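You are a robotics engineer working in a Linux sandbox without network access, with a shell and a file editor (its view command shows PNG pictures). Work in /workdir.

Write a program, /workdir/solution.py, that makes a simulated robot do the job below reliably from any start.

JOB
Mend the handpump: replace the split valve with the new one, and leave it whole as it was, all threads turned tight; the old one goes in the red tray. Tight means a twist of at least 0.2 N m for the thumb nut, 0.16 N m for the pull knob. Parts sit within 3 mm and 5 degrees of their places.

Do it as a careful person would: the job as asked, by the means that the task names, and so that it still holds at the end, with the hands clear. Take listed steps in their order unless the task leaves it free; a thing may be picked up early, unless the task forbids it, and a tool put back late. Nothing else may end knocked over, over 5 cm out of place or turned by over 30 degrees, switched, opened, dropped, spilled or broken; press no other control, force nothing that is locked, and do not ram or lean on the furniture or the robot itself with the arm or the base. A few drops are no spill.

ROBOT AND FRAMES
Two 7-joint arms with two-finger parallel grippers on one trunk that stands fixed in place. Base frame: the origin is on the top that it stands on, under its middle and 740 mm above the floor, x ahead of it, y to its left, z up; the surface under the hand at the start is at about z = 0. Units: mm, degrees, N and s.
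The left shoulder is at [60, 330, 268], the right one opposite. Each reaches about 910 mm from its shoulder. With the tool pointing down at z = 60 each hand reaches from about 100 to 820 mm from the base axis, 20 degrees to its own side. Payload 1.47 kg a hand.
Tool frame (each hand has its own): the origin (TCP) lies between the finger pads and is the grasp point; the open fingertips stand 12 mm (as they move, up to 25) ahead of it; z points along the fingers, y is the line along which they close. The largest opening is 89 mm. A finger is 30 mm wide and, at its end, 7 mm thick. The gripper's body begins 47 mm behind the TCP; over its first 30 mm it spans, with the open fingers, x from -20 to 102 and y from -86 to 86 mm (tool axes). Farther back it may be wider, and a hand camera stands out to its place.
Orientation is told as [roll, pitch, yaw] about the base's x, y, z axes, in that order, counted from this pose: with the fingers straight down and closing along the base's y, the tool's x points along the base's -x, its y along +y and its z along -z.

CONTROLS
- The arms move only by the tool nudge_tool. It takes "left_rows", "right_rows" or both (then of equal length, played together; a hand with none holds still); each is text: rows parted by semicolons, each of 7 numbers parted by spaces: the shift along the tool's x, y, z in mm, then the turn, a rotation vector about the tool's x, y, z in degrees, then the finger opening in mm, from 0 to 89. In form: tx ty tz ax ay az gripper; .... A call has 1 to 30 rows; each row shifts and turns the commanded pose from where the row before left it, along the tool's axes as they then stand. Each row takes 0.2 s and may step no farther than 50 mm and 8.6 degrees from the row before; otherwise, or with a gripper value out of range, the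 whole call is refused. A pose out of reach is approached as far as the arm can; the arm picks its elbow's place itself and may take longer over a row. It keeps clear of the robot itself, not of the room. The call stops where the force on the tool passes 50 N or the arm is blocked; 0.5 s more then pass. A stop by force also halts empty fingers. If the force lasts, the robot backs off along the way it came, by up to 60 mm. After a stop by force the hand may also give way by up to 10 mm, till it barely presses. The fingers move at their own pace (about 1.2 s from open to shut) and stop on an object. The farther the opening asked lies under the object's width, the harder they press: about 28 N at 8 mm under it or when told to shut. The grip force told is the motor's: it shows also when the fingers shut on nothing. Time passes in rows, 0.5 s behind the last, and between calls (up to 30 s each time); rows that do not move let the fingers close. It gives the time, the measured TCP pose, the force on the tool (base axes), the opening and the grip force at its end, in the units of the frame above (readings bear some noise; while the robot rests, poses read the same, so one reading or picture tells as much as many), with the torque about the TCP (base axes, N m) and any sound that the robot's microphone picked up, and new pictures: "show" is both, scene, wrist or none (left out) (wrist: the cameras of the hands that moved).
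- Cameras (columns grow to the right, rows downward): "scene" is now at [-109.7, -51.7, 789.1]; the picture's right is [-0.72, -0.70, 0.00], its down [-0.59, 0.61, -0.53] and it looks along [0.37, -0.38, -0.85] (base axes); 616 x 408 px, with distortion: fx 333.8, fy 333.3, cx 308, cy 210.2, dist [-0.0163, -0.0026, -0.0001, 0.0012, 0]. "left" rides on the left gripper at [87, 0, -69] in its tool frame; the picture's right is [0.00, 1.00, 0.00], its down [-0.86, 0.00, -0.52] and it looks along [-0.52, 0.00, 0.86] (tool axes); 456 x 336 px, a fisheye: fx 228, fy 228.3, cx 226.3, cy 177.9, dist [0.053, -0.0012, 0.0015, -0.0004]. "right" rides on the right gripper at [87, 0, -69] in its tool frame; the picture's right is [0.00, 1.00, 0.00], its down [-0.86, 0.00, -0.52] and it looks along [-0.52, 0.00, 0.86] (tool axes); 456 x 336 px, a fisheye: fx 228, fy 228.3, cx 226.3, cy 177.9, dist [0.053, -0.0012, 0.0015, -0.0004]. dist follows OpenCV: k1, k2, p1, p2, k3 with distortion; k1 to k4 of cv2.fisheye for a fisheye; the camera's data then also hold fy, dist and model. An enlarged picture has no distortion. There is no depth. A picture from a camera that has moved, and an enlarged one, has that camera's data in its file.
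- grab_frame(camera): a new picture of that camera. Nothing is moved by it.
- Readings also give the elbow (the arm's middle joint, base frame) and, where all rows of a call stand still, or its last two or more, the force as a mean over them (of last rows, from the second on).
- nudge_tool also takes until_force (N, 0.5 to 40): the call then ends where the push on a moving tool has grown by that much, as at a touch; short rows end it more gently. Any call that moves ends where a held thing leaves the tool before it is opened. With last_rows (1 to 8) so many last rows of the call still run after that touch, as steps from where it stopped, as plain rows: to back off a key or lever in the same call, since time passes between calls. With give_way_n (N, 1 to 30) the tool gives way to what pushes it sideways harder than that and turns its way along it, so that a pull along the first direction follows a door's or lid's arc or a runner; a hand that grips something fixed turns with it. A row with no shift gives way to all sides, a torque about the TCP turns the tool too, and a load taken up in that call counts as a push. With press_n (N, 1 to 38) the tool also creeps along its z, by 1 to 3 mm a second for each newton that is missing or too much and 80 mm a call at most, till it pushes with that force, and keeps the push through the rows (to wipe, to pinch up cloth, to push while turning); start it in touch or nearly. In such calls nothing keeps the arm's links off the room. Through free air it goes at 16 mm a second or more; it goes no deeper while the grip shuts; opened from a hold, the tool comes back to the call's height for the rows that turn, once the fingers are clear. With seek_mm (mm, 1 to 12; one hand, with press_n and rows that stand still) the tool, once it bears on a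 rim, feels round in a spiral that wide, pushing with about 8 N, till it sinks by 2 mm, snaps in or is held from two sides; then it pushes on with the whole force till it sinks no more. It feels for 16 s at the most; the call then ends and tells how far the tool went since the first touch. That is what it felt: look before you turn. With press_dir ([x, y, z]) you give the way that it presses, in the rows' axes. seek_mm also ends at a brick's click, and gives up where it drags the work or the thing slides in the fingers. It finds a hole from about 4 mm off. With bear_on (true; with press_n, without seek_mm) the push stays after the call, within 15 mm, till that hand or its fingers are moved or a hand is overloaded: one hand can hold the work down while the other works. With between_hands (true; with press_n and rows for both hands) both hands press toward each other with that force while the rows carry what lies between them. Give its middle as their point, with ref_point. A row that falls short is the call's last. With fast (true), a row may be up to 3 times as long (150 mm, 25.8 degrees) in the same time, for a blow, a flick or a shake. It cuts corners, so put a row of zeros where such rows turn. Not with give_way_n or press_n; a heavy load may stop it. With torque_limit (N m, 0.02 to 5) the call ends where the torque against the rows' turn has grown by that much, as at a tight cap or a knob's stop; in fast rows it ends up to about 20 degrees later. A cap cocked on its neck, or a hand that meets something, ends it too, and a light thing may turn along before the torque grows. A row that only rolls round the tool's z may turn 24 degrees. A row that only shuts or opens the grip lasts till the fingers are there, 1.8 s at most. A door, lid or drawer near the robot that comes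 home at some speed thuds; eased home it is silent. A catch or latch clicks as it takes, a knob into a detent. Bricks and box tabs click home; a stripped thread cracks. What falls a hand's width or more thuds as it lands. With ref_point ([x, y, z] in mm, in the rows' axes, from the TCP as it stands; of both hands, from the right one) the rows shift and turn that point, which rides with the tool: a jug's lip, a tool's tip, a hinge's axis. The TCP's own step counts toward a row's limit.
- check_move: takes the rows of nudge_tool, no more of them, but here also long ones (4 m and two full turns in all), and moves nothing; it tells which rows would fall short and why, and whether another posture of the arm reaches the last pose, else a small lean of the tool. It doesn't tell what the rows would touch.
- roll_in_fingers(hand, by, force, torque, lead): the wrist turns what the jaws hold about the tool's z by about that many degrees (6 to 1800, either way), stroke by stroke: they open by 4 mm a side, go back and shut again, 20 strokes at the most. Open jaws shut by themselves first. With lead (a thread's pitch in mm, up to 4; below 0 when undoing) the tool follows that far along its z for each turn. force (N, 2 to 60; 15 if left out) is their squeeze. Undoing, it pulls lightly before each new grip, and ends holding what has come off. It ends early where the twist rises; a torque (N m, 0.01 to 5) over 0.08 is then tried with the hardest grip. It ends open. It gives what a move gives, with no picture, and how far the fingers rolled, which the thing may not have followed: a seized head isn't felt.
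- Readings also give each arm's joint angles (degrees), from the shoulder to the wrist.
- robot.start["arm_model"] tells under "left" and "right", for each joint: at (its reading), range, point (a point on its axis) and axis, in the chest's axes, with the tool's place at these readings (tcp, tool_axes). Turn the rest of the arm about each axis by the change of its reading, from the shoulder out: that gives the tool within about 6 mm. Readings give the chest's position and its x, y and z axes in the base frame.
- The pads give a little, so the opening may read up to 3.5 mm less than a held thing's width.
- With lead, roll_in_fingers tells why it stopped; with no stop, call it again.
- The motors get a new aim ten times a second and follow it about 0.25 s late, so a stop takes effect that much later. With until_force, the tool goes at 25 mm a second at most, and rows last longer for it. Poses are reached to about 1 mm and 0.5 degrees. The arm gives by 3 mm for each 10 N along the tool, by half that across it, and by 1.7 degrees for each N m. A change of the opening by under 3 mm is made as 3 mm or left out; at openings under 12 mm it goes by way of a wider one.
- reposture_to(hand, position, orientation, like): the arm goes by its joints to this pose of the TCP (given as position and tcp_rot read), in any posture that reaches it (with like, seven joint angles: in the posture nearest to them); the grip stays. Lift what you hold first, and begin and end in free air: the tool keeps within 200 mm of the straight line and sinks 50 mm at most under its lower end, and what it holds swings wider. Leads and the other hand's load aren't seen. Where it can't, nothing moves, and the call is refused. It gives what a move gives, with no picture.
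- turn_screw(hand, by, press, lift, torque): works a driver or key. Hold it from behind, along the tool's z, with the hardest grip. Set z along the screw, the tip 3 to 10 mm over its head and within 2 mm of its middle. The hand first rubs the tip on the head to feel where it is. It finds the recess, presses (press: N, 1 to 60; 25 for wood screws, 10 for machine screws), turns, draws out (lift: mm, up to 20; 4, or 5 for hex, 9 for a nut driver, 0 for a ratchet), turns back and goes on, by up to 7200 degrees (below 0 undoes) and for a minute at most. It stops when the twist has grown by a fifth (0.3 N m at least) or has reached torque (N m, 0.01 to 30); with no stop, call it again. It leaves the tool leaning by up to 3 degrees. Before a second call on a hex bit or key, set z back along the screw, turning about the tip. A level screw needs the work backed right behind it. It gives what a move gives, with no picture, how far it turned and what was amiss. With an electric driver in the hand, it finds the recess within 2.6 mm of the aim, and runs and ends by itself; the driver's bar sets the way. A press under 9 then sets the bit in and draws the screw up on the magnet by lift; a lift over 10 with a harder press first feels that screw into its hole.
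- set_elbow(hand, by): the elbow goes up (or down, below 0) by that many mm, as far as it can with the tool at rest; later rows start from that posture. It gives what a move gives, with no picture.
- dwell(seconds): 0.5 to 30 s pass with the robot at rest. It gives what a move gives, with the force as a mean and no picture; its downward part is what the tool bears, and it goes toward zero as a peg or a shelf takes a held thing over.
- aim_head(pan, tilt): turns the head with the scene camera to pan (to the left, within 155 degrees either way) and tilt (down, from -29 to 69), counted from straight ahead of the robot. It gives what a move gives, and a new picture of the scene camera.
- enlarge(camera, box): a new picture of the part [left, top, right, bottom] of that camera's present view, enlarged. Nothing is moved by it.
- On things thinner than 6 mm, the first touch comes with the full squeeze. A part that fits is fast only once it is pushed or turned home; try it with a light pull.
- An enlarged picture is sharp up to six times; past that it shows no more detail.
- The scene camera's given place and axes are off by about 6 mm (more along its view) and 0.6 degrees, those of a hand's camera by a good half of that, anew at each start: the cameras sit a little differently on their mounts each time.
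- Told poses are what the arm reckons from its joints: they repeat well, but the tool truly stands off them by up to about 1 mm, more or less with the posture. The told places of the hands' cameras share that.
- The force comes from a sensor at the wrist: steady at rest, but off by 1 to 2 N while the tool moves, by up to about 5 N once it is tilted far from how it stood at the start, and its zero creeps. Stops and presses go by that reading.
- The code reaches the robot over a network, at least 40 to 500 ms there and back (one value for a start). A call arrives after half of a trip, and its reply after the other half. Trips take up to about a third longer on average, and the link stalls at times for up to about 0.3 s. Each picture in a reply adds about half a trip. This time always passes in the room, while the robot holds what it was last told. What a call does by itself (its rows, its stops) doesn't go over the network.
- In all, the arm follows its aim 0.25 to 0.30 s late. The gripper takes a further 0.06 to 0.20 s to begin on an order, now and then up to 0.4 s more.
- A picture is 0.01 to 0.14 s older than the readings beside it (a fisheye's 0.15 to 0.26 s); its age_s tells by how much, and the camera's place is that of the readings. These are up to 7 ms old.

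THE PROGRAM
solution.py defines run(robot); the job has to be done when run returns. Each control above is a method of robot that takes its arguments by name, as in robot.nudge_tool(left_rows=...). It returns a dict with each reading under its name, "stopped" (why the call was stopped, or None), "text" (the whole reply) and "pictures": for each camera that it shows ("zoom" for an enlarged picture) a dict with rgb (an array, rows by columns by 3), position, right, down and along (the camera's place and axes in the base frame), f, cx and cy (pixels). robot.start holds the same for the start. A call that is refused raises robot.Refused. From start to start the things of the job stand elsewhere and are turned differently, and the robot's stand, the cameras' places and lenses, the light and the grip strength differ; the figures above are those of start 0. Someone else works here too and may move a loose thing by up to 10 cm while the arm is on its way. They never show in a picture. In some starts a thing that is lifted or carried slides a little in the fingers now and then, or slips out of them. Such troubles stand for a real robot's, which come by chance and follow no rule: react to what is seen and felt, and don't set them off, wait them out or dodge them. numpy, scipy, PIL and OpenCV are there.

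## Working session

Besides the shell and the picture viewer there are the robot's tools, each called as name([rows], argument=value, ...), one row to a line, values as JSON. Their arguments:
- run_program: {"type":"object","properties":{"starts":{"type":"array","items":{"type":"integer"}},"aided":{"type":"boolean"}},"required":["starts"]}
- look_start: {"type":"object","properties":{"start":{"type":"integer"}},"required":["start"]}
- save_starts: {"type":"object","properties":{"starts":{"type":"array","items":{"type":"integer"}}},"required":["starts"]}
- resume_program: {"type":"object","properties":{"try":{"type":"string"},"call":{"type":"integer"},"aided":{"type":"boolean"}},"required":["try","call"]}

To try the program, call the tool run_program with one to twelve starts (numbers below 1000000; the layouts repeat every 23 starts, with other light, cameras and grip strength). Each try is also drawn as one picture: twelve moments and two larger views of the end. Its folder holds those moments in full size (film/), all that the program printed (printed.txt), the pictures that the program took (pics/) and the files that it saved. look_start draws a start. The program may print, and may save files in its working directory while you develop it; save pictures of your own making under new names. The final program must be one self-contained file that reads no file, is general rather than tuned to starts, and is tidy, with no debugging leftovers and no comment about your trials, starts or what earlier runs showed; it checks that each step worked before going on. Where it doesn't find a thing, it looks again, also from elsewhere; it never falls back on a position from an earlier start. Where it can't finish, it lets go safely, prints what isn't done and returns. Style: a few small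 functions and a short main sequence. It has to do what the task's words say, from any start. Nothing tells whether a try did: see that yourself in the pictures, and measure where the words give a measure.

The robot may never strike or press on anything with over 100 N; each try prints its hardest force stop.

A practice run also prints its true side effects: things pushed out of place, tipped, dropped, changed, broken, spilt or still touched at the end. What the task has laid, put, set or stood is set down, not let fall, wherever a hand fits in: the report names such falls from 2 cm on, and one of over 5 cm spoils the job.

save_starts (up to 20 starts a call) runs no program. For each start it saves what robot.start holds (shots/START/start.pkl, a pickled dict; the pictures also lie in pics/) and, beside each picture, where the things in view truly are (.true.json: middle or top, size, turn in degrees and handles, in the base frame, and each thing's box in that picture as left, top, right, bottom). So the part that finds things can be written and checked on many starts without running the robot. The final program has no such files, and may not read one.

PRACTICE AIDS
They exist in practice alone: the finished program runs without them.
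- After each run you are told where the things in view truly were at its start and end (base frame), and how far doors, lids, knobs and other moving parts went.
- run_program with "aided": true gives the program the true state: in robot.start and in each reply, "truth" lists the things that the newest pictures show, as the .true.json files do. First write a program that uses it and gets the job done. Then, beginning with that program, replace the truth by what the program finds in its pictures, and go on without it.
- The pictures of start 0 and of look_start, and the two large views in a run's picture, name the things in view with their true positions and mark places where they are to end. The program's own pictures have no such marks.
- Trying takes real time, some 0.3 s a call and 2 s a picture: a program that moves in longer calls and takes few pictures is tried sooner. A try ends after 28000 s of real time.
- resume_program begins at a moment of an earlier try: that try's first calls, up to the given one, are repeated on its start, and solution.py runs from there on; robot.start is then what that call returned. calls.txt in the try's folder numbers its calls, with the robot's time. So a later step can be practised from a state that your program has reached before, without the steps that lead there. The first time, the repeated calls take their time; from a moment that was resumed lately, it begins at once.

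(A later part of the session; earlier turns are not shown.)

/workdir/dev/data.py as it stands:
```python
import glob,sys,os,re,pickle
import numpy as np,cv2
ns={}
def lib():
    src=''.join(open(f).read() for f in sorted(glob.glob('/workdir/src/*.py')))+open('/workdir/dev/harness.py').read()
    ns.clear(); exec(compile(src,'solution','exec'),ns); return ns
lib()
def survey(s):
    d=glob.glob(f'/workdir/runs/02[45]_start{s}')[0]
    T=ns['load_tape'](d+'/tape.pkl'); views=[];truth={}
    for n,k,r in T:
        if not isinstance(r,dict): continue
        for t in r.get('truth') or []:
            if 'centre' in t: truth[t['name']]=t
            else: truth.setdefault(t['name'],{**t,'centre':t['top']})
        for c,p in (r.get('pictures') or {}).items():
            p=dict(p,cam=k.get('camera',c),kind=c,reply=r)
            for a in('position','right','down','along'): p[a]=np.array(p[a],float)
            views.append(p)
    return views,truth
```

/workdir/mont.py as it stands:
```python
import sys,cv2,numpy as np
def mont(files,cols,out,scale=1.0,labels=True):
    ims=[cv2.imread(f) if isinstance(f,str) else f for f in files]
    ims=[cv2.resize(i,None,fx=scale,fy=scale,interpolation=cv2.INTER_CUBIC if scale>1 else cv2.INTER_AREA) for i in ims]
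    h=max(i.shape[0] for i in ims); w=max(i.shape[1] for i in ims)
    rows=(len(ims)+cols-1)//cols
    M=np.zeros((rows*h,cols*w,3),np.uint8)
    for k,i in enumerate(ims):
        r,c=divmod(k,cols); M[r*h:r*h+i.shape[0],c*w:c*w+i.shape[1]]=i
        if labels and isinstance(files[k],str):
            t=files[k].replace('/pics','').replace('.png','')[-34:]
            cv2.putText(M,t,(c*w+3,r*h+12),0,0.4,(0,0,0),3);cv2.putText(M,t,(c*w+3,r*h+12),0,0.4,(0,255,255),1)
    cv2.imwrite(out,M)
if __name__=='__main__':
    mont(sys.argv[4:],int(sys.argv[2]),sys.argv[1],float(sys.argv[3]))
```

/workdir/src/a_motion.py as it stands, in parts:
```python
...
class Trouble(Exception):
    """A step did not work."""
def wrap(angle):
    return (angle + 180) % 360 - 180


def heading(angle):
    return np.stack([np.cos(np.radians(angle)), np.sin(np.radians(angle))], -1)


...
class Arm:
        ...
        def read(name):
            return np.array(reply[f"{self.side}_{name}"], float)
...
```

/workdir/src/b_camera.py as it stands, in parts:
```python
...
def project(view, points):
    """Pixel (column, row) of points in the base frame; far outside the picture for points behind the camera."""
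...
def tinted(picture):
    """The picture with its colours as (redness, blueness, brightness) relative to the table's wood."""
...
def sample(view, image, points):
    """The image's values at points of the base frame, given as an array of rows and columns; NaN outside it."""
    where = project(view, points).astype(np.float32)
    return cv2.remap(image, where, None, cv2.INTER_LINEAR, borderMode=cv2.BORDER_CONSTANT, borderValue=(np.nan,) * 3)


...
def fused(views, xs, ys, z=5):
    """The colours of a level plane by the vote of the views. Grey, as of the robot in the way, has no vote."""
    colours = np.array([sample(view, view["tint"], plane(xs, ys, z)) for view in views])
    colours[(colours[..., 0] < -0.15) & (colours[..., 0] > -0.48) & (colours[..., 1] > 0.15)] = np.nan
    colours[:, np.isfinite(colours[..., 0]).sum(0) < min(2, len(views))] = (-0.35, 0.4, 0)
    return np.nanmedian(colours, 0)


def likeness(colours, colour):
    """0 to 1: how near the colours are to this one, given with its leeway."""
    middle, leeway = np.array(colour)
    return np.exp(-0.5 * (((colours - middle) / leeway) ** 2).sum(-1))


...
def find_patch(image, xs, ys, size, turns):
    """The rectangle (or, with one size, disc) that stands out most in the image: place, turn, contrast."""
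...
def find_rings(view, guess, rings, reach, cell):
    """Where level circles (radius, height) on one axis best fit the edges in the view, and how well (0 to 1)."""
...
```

View /workdir/view/a.png

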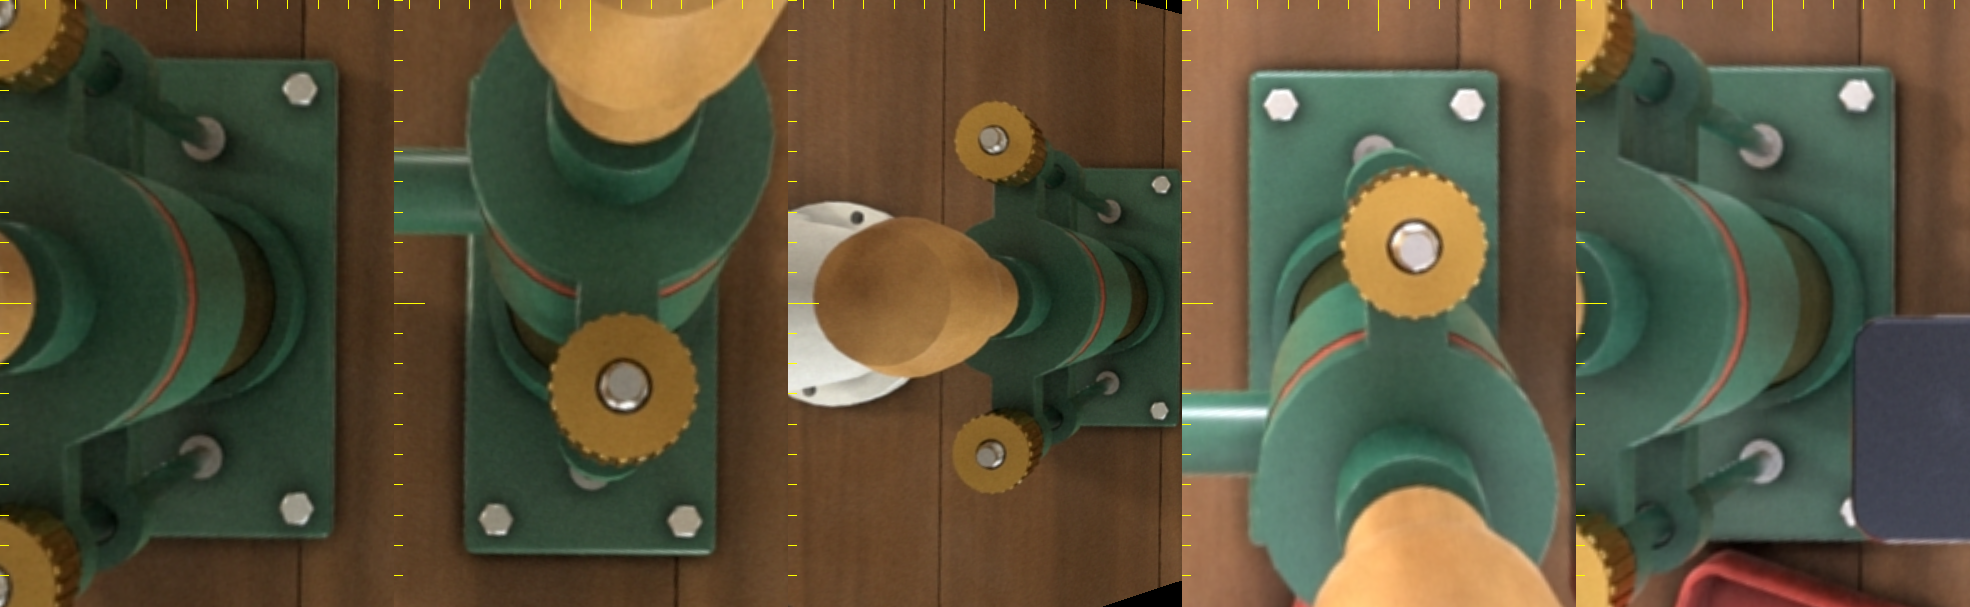

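```bash
cd /workdir; cat >> src/b_camera.py <<'E'


def remounted(view, mount):
    """The view with its camera shifted and turned, in its own axes, by the six numbers of the mount."""
    axes = np.array([view["right"], view["down"], view["along"]])
    right, down, along = Rotation.from_rotvec(mount[3:], degrees=True).as_matrix() @ axes
    return dict(view, position=view["position"] + mount[:3] @ axes, right=right, down=down, along=along)


def on_pump(pump, along, across=0):
    """A place given along the line of the pump's tie rods and across it; the pump is (x, y, yaw)."""
    return pump[:2] + along * heading(pump[2]) + across * heading(pump[2] + 90)


def fit_pump(views, pump):
    """The pump's place and the hand camera's mount, from its nuts and foot bolts seen from several sides."""
    nuts = [(side * ROD_SPAN, 0, [(12.8, 163), (4.4, 163)]) for side in (-1, 1)]
    bolts = [(along, across, [(5.3, BOLT[2])]) for along in (-BOLT[0], BOLT[0]) for across in (-BOLT[1], BOLT[1])]
    fit = np.r_[pump, np.zeros(6)]
    for marks, reach in ((nuts, 18), (nuts + bolts, 6), (nuts + bolts, 2.5)):
        seen = []
        for view in views:
            true_view = remounted(view, fit[3:])
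            for along, across, rings in marks:
                place, score = find_rings(true_view, on_pump(fit, along, across), rings, reach, 0.4)
                if score > 0.45:
                    seen.append((view, along, across, rings[0][1], project(true_view, np.r_[place, rings[0][1]]), score))

        def misfit(guess):
            errors = [(project(remounted(view, guess[3:]), np.r_[on_pump(guess, along, across), z]) - pixel)
                      * (view["position"][2] - z) / view["f"] for view, along, across, z, pixel, _ in seen]
            return np.r_[np.ravel(errors) / 0.4, guess[3:6] / 4, guess[6:] / 0.4]
        fit = optimize.least_squares(misfit, fit, loss="soft_l1").x
    return fit[:3], fit[3:], seen, misfit(fit)[:-6] * 0.4
ROD_SPAN = 52
BOLT = [69, 31, 13]
E
cd dev; cat > c7.py <<'E'
from data import *
globals().update(ns)
rng=np.random.default_rng(0); ALL=[]
for s in range(23):
    V,T=survey(s); Z=[tinted(v) for v in V if v['kind']=='zoom'][:3]; p=np.r_[T['pull knob']['centre'][:2],T['pull knob']['yaw']]
    pump,mount,seen,err=fit_pump(Z,p+rng.uniform(-1,1,3)*(6,6,5))
    print('%2d'%s,np.round(pump,1),np.round(mount,1),len(seen),'rms %.2f max %.2f'%(err.std(),abs(err).max()),'nut sc',[round(x[5],2).item() for x in seen if x[2]==0],'bolt min %.2f'%min(x[5] for x in seen if x[2]))
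    ALL.append((np.r_[pump,mount],[({k:v[k] for k in v if k not in('rgb','tint','reply')},*r) for v,*r in seen]))
def mis(x):
    o=[]
    for i,(f,seen) in enumerate(ALL):
        g=x[4+9*i:13+9*i]
        for v,al,ac,z,px,_ in seen:
            P=np.r_[on_pump(g,np.sign(al)*x[0],np.sign(ac)*x[1]),x[2]] if ac else np.r_[on_pump(g,al),x[3]]
            o+=list((project(remounted(v,g[3:]),P)-px)*(v['position'][2]-z)/v['f']/.3)
        o+=list(g[3:6]/4)+list(g[6:]/.4)
    return np.array(o)
ALL=ALL[:12]
r=optimize.least_squares(mis,np.r_[69,31,13,163,np.ravel([a[0] for a in ALL])],loss='soft_l1',max_nfev=8); print(r.x[:4],r.fun.std()*.3)
E
time python3 c7.py
```

```text
 0 [ 176.2 -205.2  -45.4] [ 1.8  2.2  3.2 -0.1  0.1  0.1] 10 rms 0.18 max 0.48 nut sc [0.82, 0.75, 0.7, 0.78] bolt min 0.85
 1 [ 248.  -275.7  -44.7] [-2.1  2.1  3.9 -0.1 -0.1 -0.1] 12 rms 0.20 max 0.41 nut sc [0.67, 0.72, 0.78, 0.75, 0.79] bolt min 0.84
 2 [179.4  30.8 -89.8] [-1.8 -1.4  2.3  0.1 -0.2 -0.2] 12 rms 0.19 max 0.51 nut sc [0.68, 0.71, 0.76, 0.71, 0.69] bolt min 0.46
 3 [134.9 -35.   45. ] [ 0.7 -0.9  1.9  0.1 -0.1 -0.1] 14 rms 0.24 max 0.63 nut sc [0.69, 0.72, 0.55, 0.7, 0.69, 0.71] bolt min 0.77
 4 [ 247.1 -275.2  -45.1] [ 0.5 -0.9  0.8  0.   0.   0. ] 13 rms 0.18 max 0.40 nut sc [0.55, 0.67, 0.67, 0.65, 0.72] bolt min 0.55
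 5 [ 176.8 -204.8  -45.2] [-0.6  5.   8.  -0.3  0.1  0.1] 10 rms 0.16 max 0.25 nut sc [0.82, 0.7, 0.7, 0.77] bolt min 0.86
 6 [  62.9 -105.9   45.1] [-1.8  3.2 -7.8 -0.3 -0.  -0.1] 15 rms 0.26 max 0.72 nut sc [0.7, 0.66, 0.68, 0.68, 0.71, 0.58] bolt min 0.62
 7 [ 177.3 -205.   -44.8] [-3.1 -2.   3.4 -0.1  0.1  0. ] 10 rms 0.21 max 0.55 nut sc [0.76, 0.65, 0.71, 0.72] bolt min 0.83
 8 [ 247.9 -275.3  -45.1] [-3.1 -2.1 -2.7 -0.2  0.1 -0. ] 12 rms 0.30 max 0.77 nut sc [0.59, 0.67, 0.65, 0.7, 0.71] bolt min 0.84
 9 [ 176.7 -205.   -45. ] [ 1.2  1.3 -0.6 -0.   0.1  0.1] 10 rms 0.17 max 0.53 nut sc [0.82, 0.75, 0.76, 0.81] bolt min 0.88
10 [ 247.5 -275.6  -45. ] [ 1.1  2.6  6.4 -0.2 -0.2 -0.1] 13 rms 0.29 max 0.93 nut sc [0.67, 0.75, 0.75, 0.72, 0.78] bolt min 0.63
11 [134.3 -35.3  44.6] [-0.3  1.3 -0.7 -0.2  0.1  0.1] 14 rms 0.38 max 1.15 nut sc [0.71, 0.72, 0.56, 0.72, 0.69, 0.7] bolt min 0.67
12 [179.2  30.  -89.8] [-0.  -1.8 -3.8  0.3  0.1  0. ] 12 rms 0.32 max 0.95 nut sc [0.74, 0.73, 0.77, 0.78, 0.83] bolt min 0.74
13 [121.3 -29.2  90. ] [-0.8 -0.7 -2.5 -0.1 -0.2 -0.1] 10 rms 0.12 max 0.40 nut sc [0.77, 0.77, 0.8, 0.78, 0.79] bolt min 0.87
14 [ 247.5 -276.4  -45.1] [-0.6 -0.2  3.  -0.2 -0.5 -0.2] 12 rms 0.49 max 1.29 nut sc [0.58, 0.68, 0.68, 0.71, 0.73] bolt min 0.85
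15 [  63.8 -106.4   45.4] [-1.6 -0.6  6.3 -0.3 -0.1 -0.1] 15 rms 0.29 max 1.00 nut sc [0.67, 0.66, 0.66, 0.68, 0.68, 0.51] bolt min 0.47
16 [ 247.8 -275.4  -44.7] [-3.8  2.6  1.  -0.4 -0.1 -0.1] 12 rms 0.21 max 0.44 nut sc [0.61, 0.7, 0.73, 0.71, 0.76] bolt min 0.85
17 [  63.6 -176.5   44.9] [-2.  -1.1 -0.2  0.  -0.1 -0.1] 15 rms 0.22 max 0.62 nut sc [0.79, 0.73, 0.66, 0.74, 0.77, 0.67] bolt min 0.54
18 [119.9 -31.1  90. ] [-0.3 -1.1  1.3 -0.2  0.1  0. ] 10 rms 0.20 max 0.43 nut sc [0.69, 0.65, 0.78, 0.67, 0.69] bolt min 0.79
19 [  64.6 -106.5   45.1] [ 3.5  0.8 -5.   0.3 -0.1  0. ] 14 rms 0.22 max 0.51 nut sc [0.69, 0.71, 0.7, 0.71, 0.74, 0.54] bolt min 0.83
20 [120.8 -31.8  89.8] [ 1.4 -1.9 -6.2 -0.  -0.2 -0.1] 10 rms 0.19 max 0.47 nut sc [0.75, 0.77, 0.78, 0.8, 0.75] bolt min 0.85
21 [181.   28.6 -89.9] [ 3.5 -3.3  1.5  0.1  0.   0. ] 12 rms 0.18 max 0.55 nut sc [0.68, 0.68, 0.74, 0.71, 0.76] bolt min 0.84
22 [120.1 -28.6  89.9] [ 1.8  4.7 -2.3 -0.2 -0.2 -0.1] 10 rms 0.16 max 0.39 nut sc [0.68, 0.62, 0.78, 0.71, 0.67] bolt min 0.85
[ 68.99455755  31.04408011  13.60424988 163.8998005 ] 0.23522899752651588
real	0m13.551s
user	0m13.802s
sys	0m0.187s
```

```bash
cd /workdir; python3 - <<'E'
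p='src/b_camera.py'
s=open(p).read()
a=s.index('def fit_pump(')
s=s[:a]+'''def fit_pump(views, pump):
    """The pump's place and the hand camera's mount, from its nuts and foot bolts seen from several sides."""
    nuts = [(along, 0, [(12.8, 163.6), (4.4, 164.2)]) for along in (-ROD_SPAN, ROD_SPAN)]
    bolts = [(along, across, [(5.3, 13.6)]) for along in (-69, 69) for across in (-31, 31)]
    fit = np.r_[pump, np.zeros(6)]

    def misfit(guess):
        errors = [(project(remounted(view, guess[3:]), np.r_[on_pump(guess, along, across), z]) - pixel)
                  * (view["position"][2] - z) / view["f"] for view, along, across, z, pixel in seen]
        return np.r_[np.ravel(errors) / 0.4, guess[3:6] / 4, guess[6:] / 0.4]

    for marks, reach in ((nuts, 18), (nuts + bolts, 6), (nuts + bolts, 2.5)):
        seen = []
        for view in views:
            true_view = remounted(view, fit[3:])
            for along, across, rings in marks:
                place, score = find_rings(true_view, on_pump(fit, along, across), rings, reach, 0.4)
                if score > 0.5:
                    seen.append((view, along, across, rings[0][1], project(true_view, np.r_[place, rings[0][1]])))
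        fit = optimize.least_squares(misfit, fit, loss="soft_l1").x
    if (abs(misfit(fit)[:-6]).reshape(-1, 2).max(1) < 3).sum() < 7:
        raise Trouble("the pump's nuts and bolts are not seen")
    spout = [sum(np.nansum(likeness(sample(view, view["tint"], np.r_[on_pump(fit, 0, side * 58), 118][None, None]), GREEN))
                 for view in (remounted(view, fit[3:]) for view in views)) for side in (-1, 1)]
    return fit[:3] + (0, 0, 180 * np.argmax(spout)), fit[3:], spout


def hinge_side(view, centre, z):
    """The direction in which the cut round a valve's flap leaves it attached."""
    angles = np.arange(0, 360, 2)
    radii = np.arange(15.5, 23, 0.25)
    points = centre + radii[:, None, None] * heading(angles)
    bright = sample(view, view["tint"], np.dstack([points, np.full(points.shape[:2], z)]))[..., 2]
    cut = np.clip(np.median(bright, 0) - bright.min(0), 0, 0.5)
    return angles[np.argmin(ndimage.uniform_filter1d(cut, GAPW, mode="wrap"))], cut
GAPW=45
ROD_SPAN = 52
GREEN = (-0.63, 0.15, -0.3), (0.15, 0.25, 0.7)
RED = (0.6, 0.2, -0.1), (0.2, 0.2, 0.6)
TAN = (0, -0.2, 0.38), (0.12, 0.12, 0.25)
'''
open(p,'w').write(s)
E
cd dev; cat > c8.py <<'E'
from data import *
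globals().update(ns)
rng=np.random.default_rng(0)
for s in range(23):
    V,T=survey(s); Z=[tinted(v) for v in V if v['kind']=='zoom']; p=np.r_[T['pull knob']['centre'][:2],T['pull knob']['yaw']]
    pump,mount,sp=fit_pump(Z[:3],p+rng.uniform(-1,1,3)*(6,6,5)+(0,0,180*(s%2)))
    v=np.array(T['new valve']['centre'][:2]); zv=remounted(Z[3],mount)
    R=[(26,4),(13,8),(8,19)]
    o=[find_rings(zv,v,[r],6,.3) for r in R]; c,sc=find_rings(zv,v,R,6,.3)
    h,cut=hinge_side(zv,c,4)
    hv=remounted(tinted(V[-6]),mount); c2,sc2=find_rings(hv,v+(40,30),R,130,1.5)
    t=T['red tray']; tv=remounted(tinted(V[-3]),mount); xs,ys=(t['centre'][i]+np.arange(-200,200,3.) for i in(0,1))
    tp,ty,ts=find_patch(likeness(fused([tv],xs,ys,20),RED),xs,ys,(120,96),range(0,180,3))
    print('%2d'%s,'yaw %.1f'%wrap(pump[2]-p[2]),np.round(sp,1),'valve',np.round(c-v,1),'%.2f'%sc,*[str(np.round(x[0]-c,1))+'%.2f'%x[1] for x in o],'hinge',wrap(h-T['new valve']['yaw']),(cut<.2).sum()*2,'| far',np.round(c2-c,1),'%.2f'%sc2,'| tray',np.round(tp-t['centre'][:2],1),(ty-t['yaw']+90)%180-90,'%.2f'%ts)
E
time python3 c8.py
```

```text
 0 yaw -0.3 [1.7 0. ] valve [-0.7 -0.3] 0.81 [-0.1  0.1]0.91 [ 0.3 -0.3]0.85 [-0.  0.]0.71 hinge 87.0 80 | far [0.9 0.6] 0.58 | tray [0.3 0.6] 0.0 0.81
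 1 yaw 0.3 [0.8 1.6] valve [ 1.  -0.6] 0.79 [-0.1  0. ]0.91 [0.3 0. ]0.85 [-0. -0.]0.63 hinge 87.0 82 | far [0.8 0.3] 0.68 | tray [1.1 0.1] 2.0 0.75
 2 yaw 0.2 [1.7 0. ] valve [-0.9  1.3] 0.82 [-0.  -0.1]0.91 [0.1 0. ]0.82 [-0.1  0. ]0.72 hinge 86.0 80 | far [0.3 0.7] 0.77 | tray [-1.   1.9] -2.0 0.80
 3 yaw 0.0 [0.  2.1] valve [ 0.6 -0.7] 0.79 [-0. -0.]0.89 [0.1 0.1]0.82 [-0.1 -0.1]0.65 hinge 88.0 82 | far [0.2 3.3] 0.66 | tray [0.8 1.2] 0.0 0.71
 4 yaw -0.1 [1.5 0. ] valve [0.4 0.3] 0.82 [-0.1 -0. ]0.89 [ 0.1 -0.1]0.85 [-0.  0.]0.72 hinge 85.0 82 | far [ 1.4 -0.4] 0.71 | tray [0.2 1.5] 0.0 0.45
 5 yaw -0.2 [0.  1.4] valve [-0.5  0.5] 0.81 [-0.1  0. ]0.92 [0.4 0.1]0.85 [-0.1 -0.1]0.71 hinge 86.0 82 | far [1.4 0.5] 0.76 | tray [1.3 1. ] 0.0 0.70
 6 yaw 0.1 [1.9 0. ] valve [-0.4  1. ] 0.80 [-0.  -0.1]0.91 [0.3 0.3]0.86 [-0.1 -0.1]0.69 hinge 84.0 70 | far [0.7 0.7] 0.65 | tray [-0.2  1. ] -1.0 0.62
 7 yaw 0.1 [0.  1.4] valve [ 0.6 -0.1] 0.79 [-0.  0.]0.92 [ 0.4 -0.2]0.80 [-0.2 -0.1]0.70 hinge 87.0 82 | far [ 2.3 -0.8] 0.65 | tray [1.1 1.5] 1.0 0.70
 8 yaw -0.1 [1.5 0. ] valve [0.6 1. ] 0.80 [-0. -0.]0.91 [ 0.  -0.1]0.77 [0.  0.1]0.71 hinge 87.0 82 | far [ 1.4 -0.9] 0.67 | tray [1.5 1.4] -1.0 0.67
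 9 yaw 0.0 [0.  1.7] valve [0.1 0.5] 0.81 [-0.1  0.1]0.92 [ 0.2 -0.2]0.86 [-0.  0.]0.67 hinge 85.0 82 | far [1.1 0.1] 0.70 | tray [0.7 2.1] 1.0 0.78
10 yaw 0.0 [1.6 0. ] valve [-0.2  0.8] 0.81 [-0.  0.]0.91 [ 0.3 -0.3]0.85 [-0.   0.1]0.70 hinge 85.0 74 | far [ 1.6 -0. ] 0.66 | tray [0.  1.2] 0.0 0.80
11 yaw -0.4 [0.  2.4] valve [-0.4  0.8] 0.81 [-0. -0.]0.91 [0.1 0.1]0.83 [ 0.1 -0.1]0.70 hinge 87.0 76 | far [-1.1  0.6] 0.62 | tray [-1.8  0.7] -2.0 0.77
12 yaw 0.2 [1.7 0. ] valve [-0.8 -0.4] 0.79 [-0. -0.]0.91 [-0.   0.2]0.84 [ 0.1 -0.1]0.64 hinge 87.0 82 | far [-1.6 -0.3] 0.70 | tray [-1.2  0.6] -1.0 0.81
13 yaw -0.0 [0.1 1.6] valve [0.9 0.8] 0.80 [-0.1 -0. ]0.91 [ 0.1 -0.1]0.82 [0. 0.]0.68 hinge 83.0 80 | far [1.4 0.1] 0.72 | tray [2.  0.7] 0.0 0.81
14 yaw -0.2 [1.3 0. ] valve [ 0.  -0.2] 0.79 [-0.  -0.1]0.91 [ 0.1 -0.1]0.81 [0.  0.2]0.69 hinge 84.0 80 | far [2.1 0. ] 0.68 | tray [0.6 0.9] -1.0 0.77
15 yaw 0.5 [0.  1.7] valve [ 0.2 -0.2] 0.82 [ 0.  -0.1]0.90 [0.2 0.2]0.86 [-0.1 -0. ]0.72 hinge 85.0 76 | far [0.6 2.8] 0.72 | tray [-1.3  0.7] 0.0 0.60
16 yaw 0.2 [1.3 0. ] valve [0.  0.6] 0.82 [-0.1  0.1]0.92 [ 0.3 -0.3]0.85 [-0.  0.]0.71 hinge 85.0 78 | far [0.8 0.2] 0.77 | tray [1.2 1.1] 2.0 0.56
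17 yaw -0.1 [0.  2.2] valve [-0.2  0.2] 0.79 [ 0.  -0.1]0.89 [0.2 0.1]0.82 [-0.1  0.1]0.66 hinge 84.0 80 | far [-0.2  1.2] 0.64 | tray [-0.3  2.9] -1.0 0.82
18 yaw 0.2 [1.6 0. ] valve [-0.9 -0.7] 0.80 [ 0.1 -0.1]0.90 [ 0. -0.]0.79 [-0.  0.]0.71 hinge 85.0 74 | far [0.8 1.1] 0.64 | tray [ 0.  -1.6] 0.0 0.67
19 yaw 0.1 [0.  1.9] valve [ 0.7 -0.3] 0.80 [-0.  -0.1]0.92 [-0.   0.1]0.86 [ 0.1 -0. ]0.61 hinge 84.0 60 | far [1.2 2.6] 0.73 | tray [ 0.8 -0.6] 1.0 0.52
20 yaw -0.2 [1.6 0.4] valve [ 0.5 -1.9] 0.77 [-0.  0.]0.90 [ 0.2 -0.4]0.83 [-0.1  0. ]0.60 hinge 88.0 82 | far [ 1.4 -0. ] 0.66 | tray [ 1.6 -1.1] -1.0 0.62
21 yaw 0.1 [0.  1.4] valve [ 0.9 -1.3] 0.78 [-0. -0.]0.89 [-0.  0.]0.80 [0. 0.]0.66 hinge 84.0 58 | far [0.2 0.1] 0.67 | tray [0.8 0.1] 2.0 0.75
22 yaw -0.1 [1.5 0. ] valve [0.2 1.6] 0.78 [-0. -0.]0.91 [ 0.3 -0.4]0.85 [-0.1  0.1]0.65 hinge 85.0 72 | far [ 1.3 -0.2] 0.67 | tray [-0.4  2. ] 1.0 0.65
real	0m10.041s
user	0m10.072s
sys	0m0.144s
```

```bash
cd /workdir/dev; cat > c9.py <<'E'
from data import *
globals().update(ns)
rs=np.arange(10,23,1.);zs=np.arange(198,223,2.);S=np.zeros((len(rs),len(zs)));n=0
for s in(0,2,3,6,13):
    V,T=survey(s); Z=[tinted(v) for v in V if v['kind']=='zoom']; p=np.r_[T['pull knob']['centre'][:2],T['pull knob']['yaw']]
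    pump,mount,sp=fit_pump(Z[:3],p)
    for v in Z[:3]:
        v=remounted(v,mount); n+=1
        for i,r in enumerate(rs):
            for j,z in enumerate(zs): S[i,j]+=find_rings(v,pump[:2],[(r,z)],.5,.4)[1]
print('   ',*['%4d'%z for z in zs])
for r,row in zip(rs,S/n): print('%3d'%r,*['%4.0f'%(100*x) for x in row])
E
python3 c9.py; cd ..; ls runs/016_start2/pics runs/017_start2/pics | grep zoom.png; python3 mont.py view/a.png 4 0.9 runs/016_start2/pics/*zoom.png runs/017_start2/pics/*zoom.png
```

```text
     198  200  202  204  206  208  210  212  214  216  218  220  222
 10    0    1    2    4    8    7    2    2    2    2    3    3    5
 11    1    1    1    2    5    9    7    2    2    2    2    2   18
 12    1    1    1    2    3    8   11    8    2    2    1   10   27
 13    1    1    1    2    3    5    9   11    7    1    4   26   28
 14    1    1    2    2    3    4    5   10   13    8   22   33   20
 15    1    1    2    2    3    3    4    6   13   26   43   33   14
 16    4    2    2    3    3    4    5    8   18   53   52   24   12
 17   15    9    6    4    5    6    9   14   35   41   23   19   14
 18   28   24   18   14   11   13   17   31   42   28    9   13   13
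 19   34   35   34   30   28   28   34   43   36   13    9    7   10
 20   28   36   40   42   43   45   44   41   21   11    9    7    6
 21   18   25   35   41   42   38   38   27   13   12   10    8    6
 22   19   18   21   27   29   33   30   15   12   11    9    8    7
187_zoom.png
225_zoom.png
246_zoom.png
247_zoom.png
274_zoom.png
```

View /workdir/view/a.png

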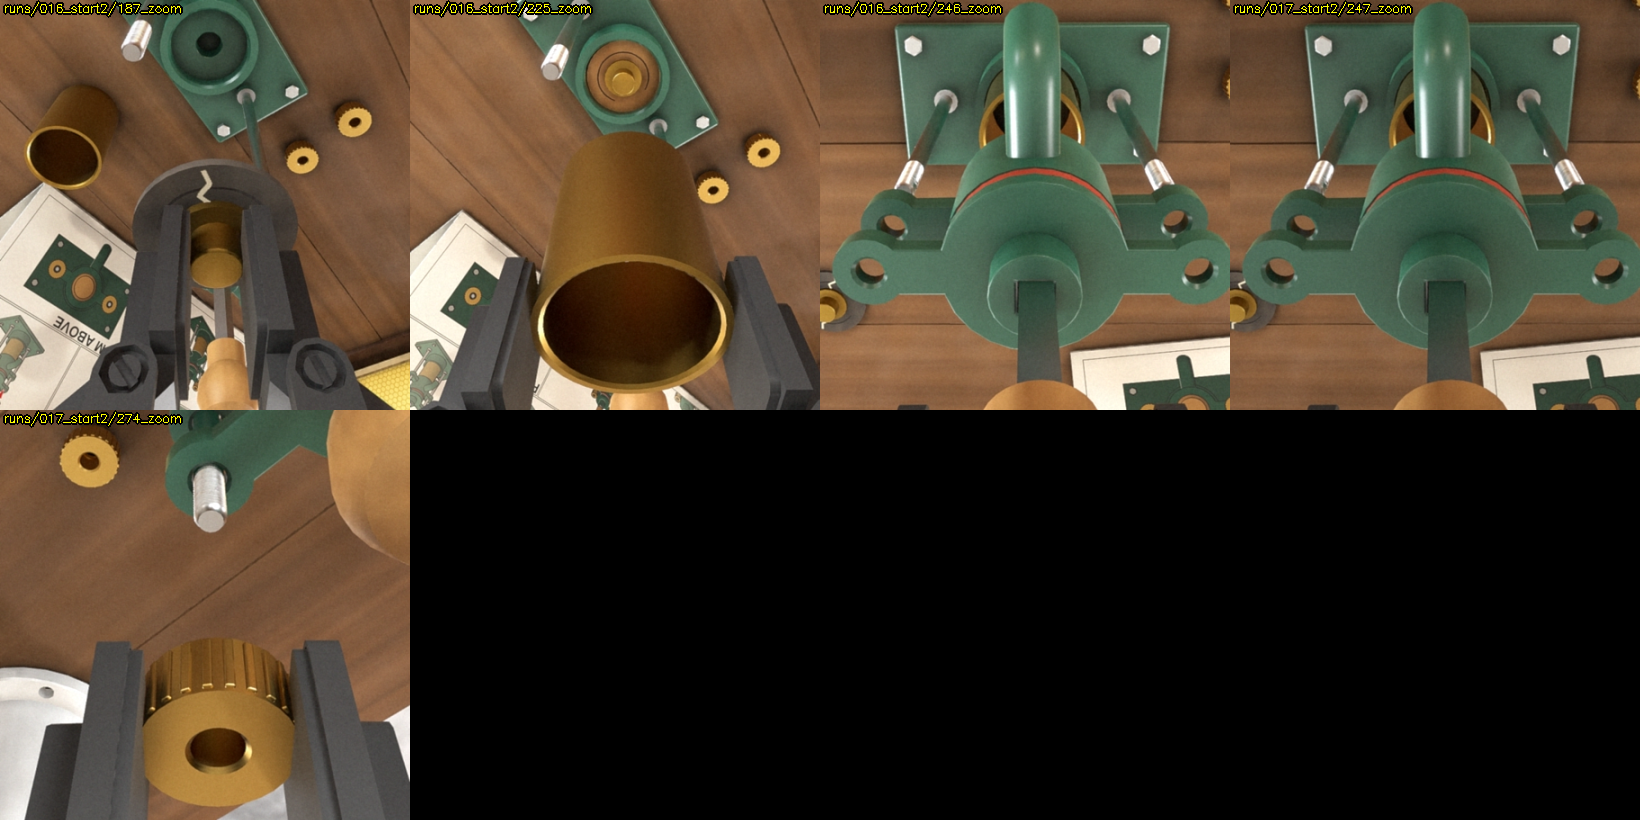

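```bash
cd /workdir; ls; cat src/a_motion.py; cat mk2.sh; cat dev/harness.py
```

```text
dev
lib_show.py
mk.sh
mk2.sh
mont.py
pics
runs
shots
solution.py
src
start0
t1.py
view
"""Mend the handpump: open it, swap the split valve for the new one, close and tighten it."""
import cv2
import numpy as np
from scipy import ndimage, optimize, signal
from scipy.spatial.transform import Rotation


class Trouble(Exception):
    """A step did not work."""


def wrap(angle):
    return (angle + 180) % 360 - 180


def heading(angle):
    return np.stack([np.cos(np.radians(angle)), np.sin(np.radians(angle))], -1)


def bearing(vector):
    return np.degrees(np.arctan2(vector[1], vector[0]))


def tool_axes(roll, pitch, yaw):
    return Rotation.from_euler("xyz", [roll, pitch, yaw], degrees=True).as_matrix() @ np.diag([-1.0, 1.0, -1.0])


# ---------------------------------------------------------------- moving

class Arm:
    """One arm with its tool pointing down. A pose is (x, y, z, yaw)."""

    def __init__(self, robot, side):
        self.robot, self.side = robot, side
        model = robot.start["arm_model"][side]
        self.base, self.roll_sense = np.array(model["point"][0][:2]), np.sign(model["axis"][6][2])
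        self.note(robot.start)
        self.aim, self.aim_lean, self.grip = self.pose.copy(), self.lean.copy(), 89

    def note(self, reply):
        def read(name):
            return np.array(reply[f"{self.side}_{name}"], float)
        self.pose = np.r_[read("position"), read("tcp_rot")[2]]
        self.lean = read("tcp_rot")[:2]
        self.force = np.array(reply.get(f"{self.side}_mean force", read("contact_force")), float)
        self.twist, self.width, self.joints = read("ft_torque")[2], float(read("width")), read("joint angles")
        return reply

    def wrist_angle(self, xy, yaw):
        """0 where the hand's camera faces away from the arm's base."""
        return wrap(yaw - bearing(np.asarray(xy) - self.base) - 180)

    def rows(self, poses, grips):
        """The text of rows that lead the commanded pose through these poses."""
        rows, place, axes = [], self.aim[:3], tool_axes(*self.aim_lean, self.aim[3])
        for pose, grip in zip(poses, grips):
            goal = tool_axes(0, 0, pose[3])
            turn = Rotation.from_matrix(axes.T @ goal).as_rotvec(degrees=True)
            rows.append(" ".join(f"{v:.3f}" for v in (*axes.T @ (pose[:3] - place), *turn, grip)))
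            place, axes = pose[:3], goal
        return "; ".join(rows)

    def play(self, poses, grips=None, **options):
        """Run through the poses; tells whether a touch or twist asked for in the options ended it."""
        poses = np.array(poses, float)
        grips = np.broadcast_to(self.grip if grips is None else grips, len(poses))
        for i in range(0, len(poses), 30):
            part = poses[i:i + 30]
            rows = {f"{self.side}_rows": self.rows(part, grips[i:i + 30])}
            reply = self.note(self.robot.nudge_tool(**rows, **options))
            self.aim, self.aim_lean, self.grip = part[-1].copy(), np.zeros(2), grips[i:i + 30][-1]
            if "out of reach" in reply["text"] or (reply["stopped"] and not options):
                self.aim, self.aim_lean = self.pose.copy(), self.lean.copy()
                raise Trouble(f"the {self.side} arm was stopped: {reply['stopped'] or 'out of reach'}")
            if reply["stopped"]:
                self.aim[2:] = self.pose[2], self.pose[3] if "torque_limit" in options else self.aim[3]
                return True
        return False

    def line(self, goal, step):
        """Poses along a straight line, which starts and ends gently."""
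        change = np.r_[np.asarray(goal[:3]) - self.aim[:3], wrap(goal[3] - self.aim[3])]
        return self.aim + np.outer(eased(max(np.linalg.norm(change[:3]) / step, abs(change[3]) / 8)), change)

    def arc(self, goal, step, start=None):
        """Poses that lead round the arm's base, the wrist staying within its range."""
        start = self.aim if start is None else start
        ends = []
        for pose in (start, goal):
            offset = np.asarray(pose[:2]) - self.base
            ends.append([np.linalg.norm(offset), bearing(offset), pose[2], self.wrist_angle(pose[:2], pose[3])])
        if start is self.aim:
            roll = self.joints[6] * self.roll_sense
            ends[0][3] = roll + wrap(ends[0][3] - roll)
        change = np.subtract(ends[1], ends[0])
        length = np.linalg.norm([change[0], np.radians(change[1]) * max(ends[0][0], ends[1][0]), change[2]])
        radius, angle, z, wrist = (ends[0] + np.outer(eased(max(length / step, abs(change[1] + change[3]) / 8)), change)).T
        return np.c_[self.base + radius[:, None] * heading(angle), z, angle + 180 + wrist]

    def settle(self):
        """In free air the readings tell where the commanded pose has drifted."""
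        self.aim[:3] += 0.5 * (self.pose[:3] - self.aim[:3])
        self.aim[3] += 0.5 * wrap(self.pose[3] - self.aim[3])
        self.aim_lean = 0.5 * self.lean

    def move(self, goal, step=45, grip=None):
        self.play(self.line(goal, step), grip)
        self.settle()

    def swing(self, goal, step=45, grip=None):
        self.play(self.arc(goal, step), grip)
        self.settle()

    def level(self, z, step=45):
        self.move([*self.aim[:2], z, self.aim[3]], step)

    def jaws(self, opening):
        self.play([self.aim], opening)

    def raise_elbow(self):
        self.note(self.robot.set_elbow(hand=self.side, by=200))

    def reaches(self, poses):
        """Whether the arm can swing to the first pose and go straight on through the others."""
        way = self.arc(poses[0], 45)
        way = np.vstack([way[np.linspace(0, len(way) - 1, 7).astype(int)[1:]], *poses[1:]])
        text = self.robot.check_move(**{f"{self.side}_rows": self.rows(way, [self.grip] * len(way))})["text"]
        self.why = text
        return "every row is in reach" in text


def eased(steps):
    """Fractions of a way of so many steps, with shorter ones at both ends."""
    count = int(np.ceil(steps))
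    if count < 2:
        return np.ones(1)
    pace = np.r_[0.35, 0.7, np.ones(max(count - 2, 0)), 0.7, 0.35]
    return np.cumsum(pace) / pace.sum()
#!/bin/bash
# usage: mk2.sh extra.py  -> solution.py = src/*.py + harness + extra
cat src/*.py dev/harness.py "$@" > solution.py


# ==== development harness ====
import pickle, time, os
class Tape:
    """records every call; can replay the first N calls of an earlier tape"""
    def __init__(s, robot, replay=None):
        s._r=robot; s.log=[]; s.old=[]; s.truth={}; s.t=0
        s.Refused=getattr(robot,'Refused',Exception)
        if replay:
            path,n=replay
            s.old=load_tape(path); s.old=s.old if n is None else s.old[:n+1]
            s.start=s.old[0][2]
        else: s.start=dict(robot.start)
        s.f=open('tape.pkl','wb') if robot is not None else None
        s._keep('start',{},s.start)
    def _keep(s,name,k,r):
        s.log.append(name)
        if isinstance(r,dict):
            s.t=r.get('t',s.t)
            if r.get('truth') is not None: s.last_truth=r['truth']
        if s.f:
            if isinstance(r,dict) and r.get('pictures'):
                r=dict(r); r['pictures']={c:{**p,'rgb':cv2.imencode('.png',p['rgb'])[1].tobytes()} for c,p in r['pictures'].items()}
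            pickle.dump((name,k,r),s.f); s.f.flush()
    def __getattr__(s,name):
        def call(**k):
            i=len(s.log)
            if i<len(s.old):
                n,k0,r=s.old[i]
                if n!=name: raise SystemError(f'replay differs at call {i}: {n} vs {name}')
            else:
                if s._r is None: raise EOFError('tape ended')
                try: r=getattr(s._r,name)(**k)
                except s._r.Refused as e: r='refused:'+str(e)
            s._keep(name,k,r)
            if isinstance(r,str): raise s.Refused(r)
            return r
        return call
def load_tape(path):
    out=[]
    with open(path,'rb') as f:
        while True:
            try: n,k,r=pickle.load(f)
            except EOFError: return out
            if isinstance(r,dict) and r.get('pictures'):
                for p in r['pictures'].values(): p['rgb']=cv2.imdecode(np.frombuffer(p['rgb'],np.uint8),1)
            out.append((n,k,r))
```

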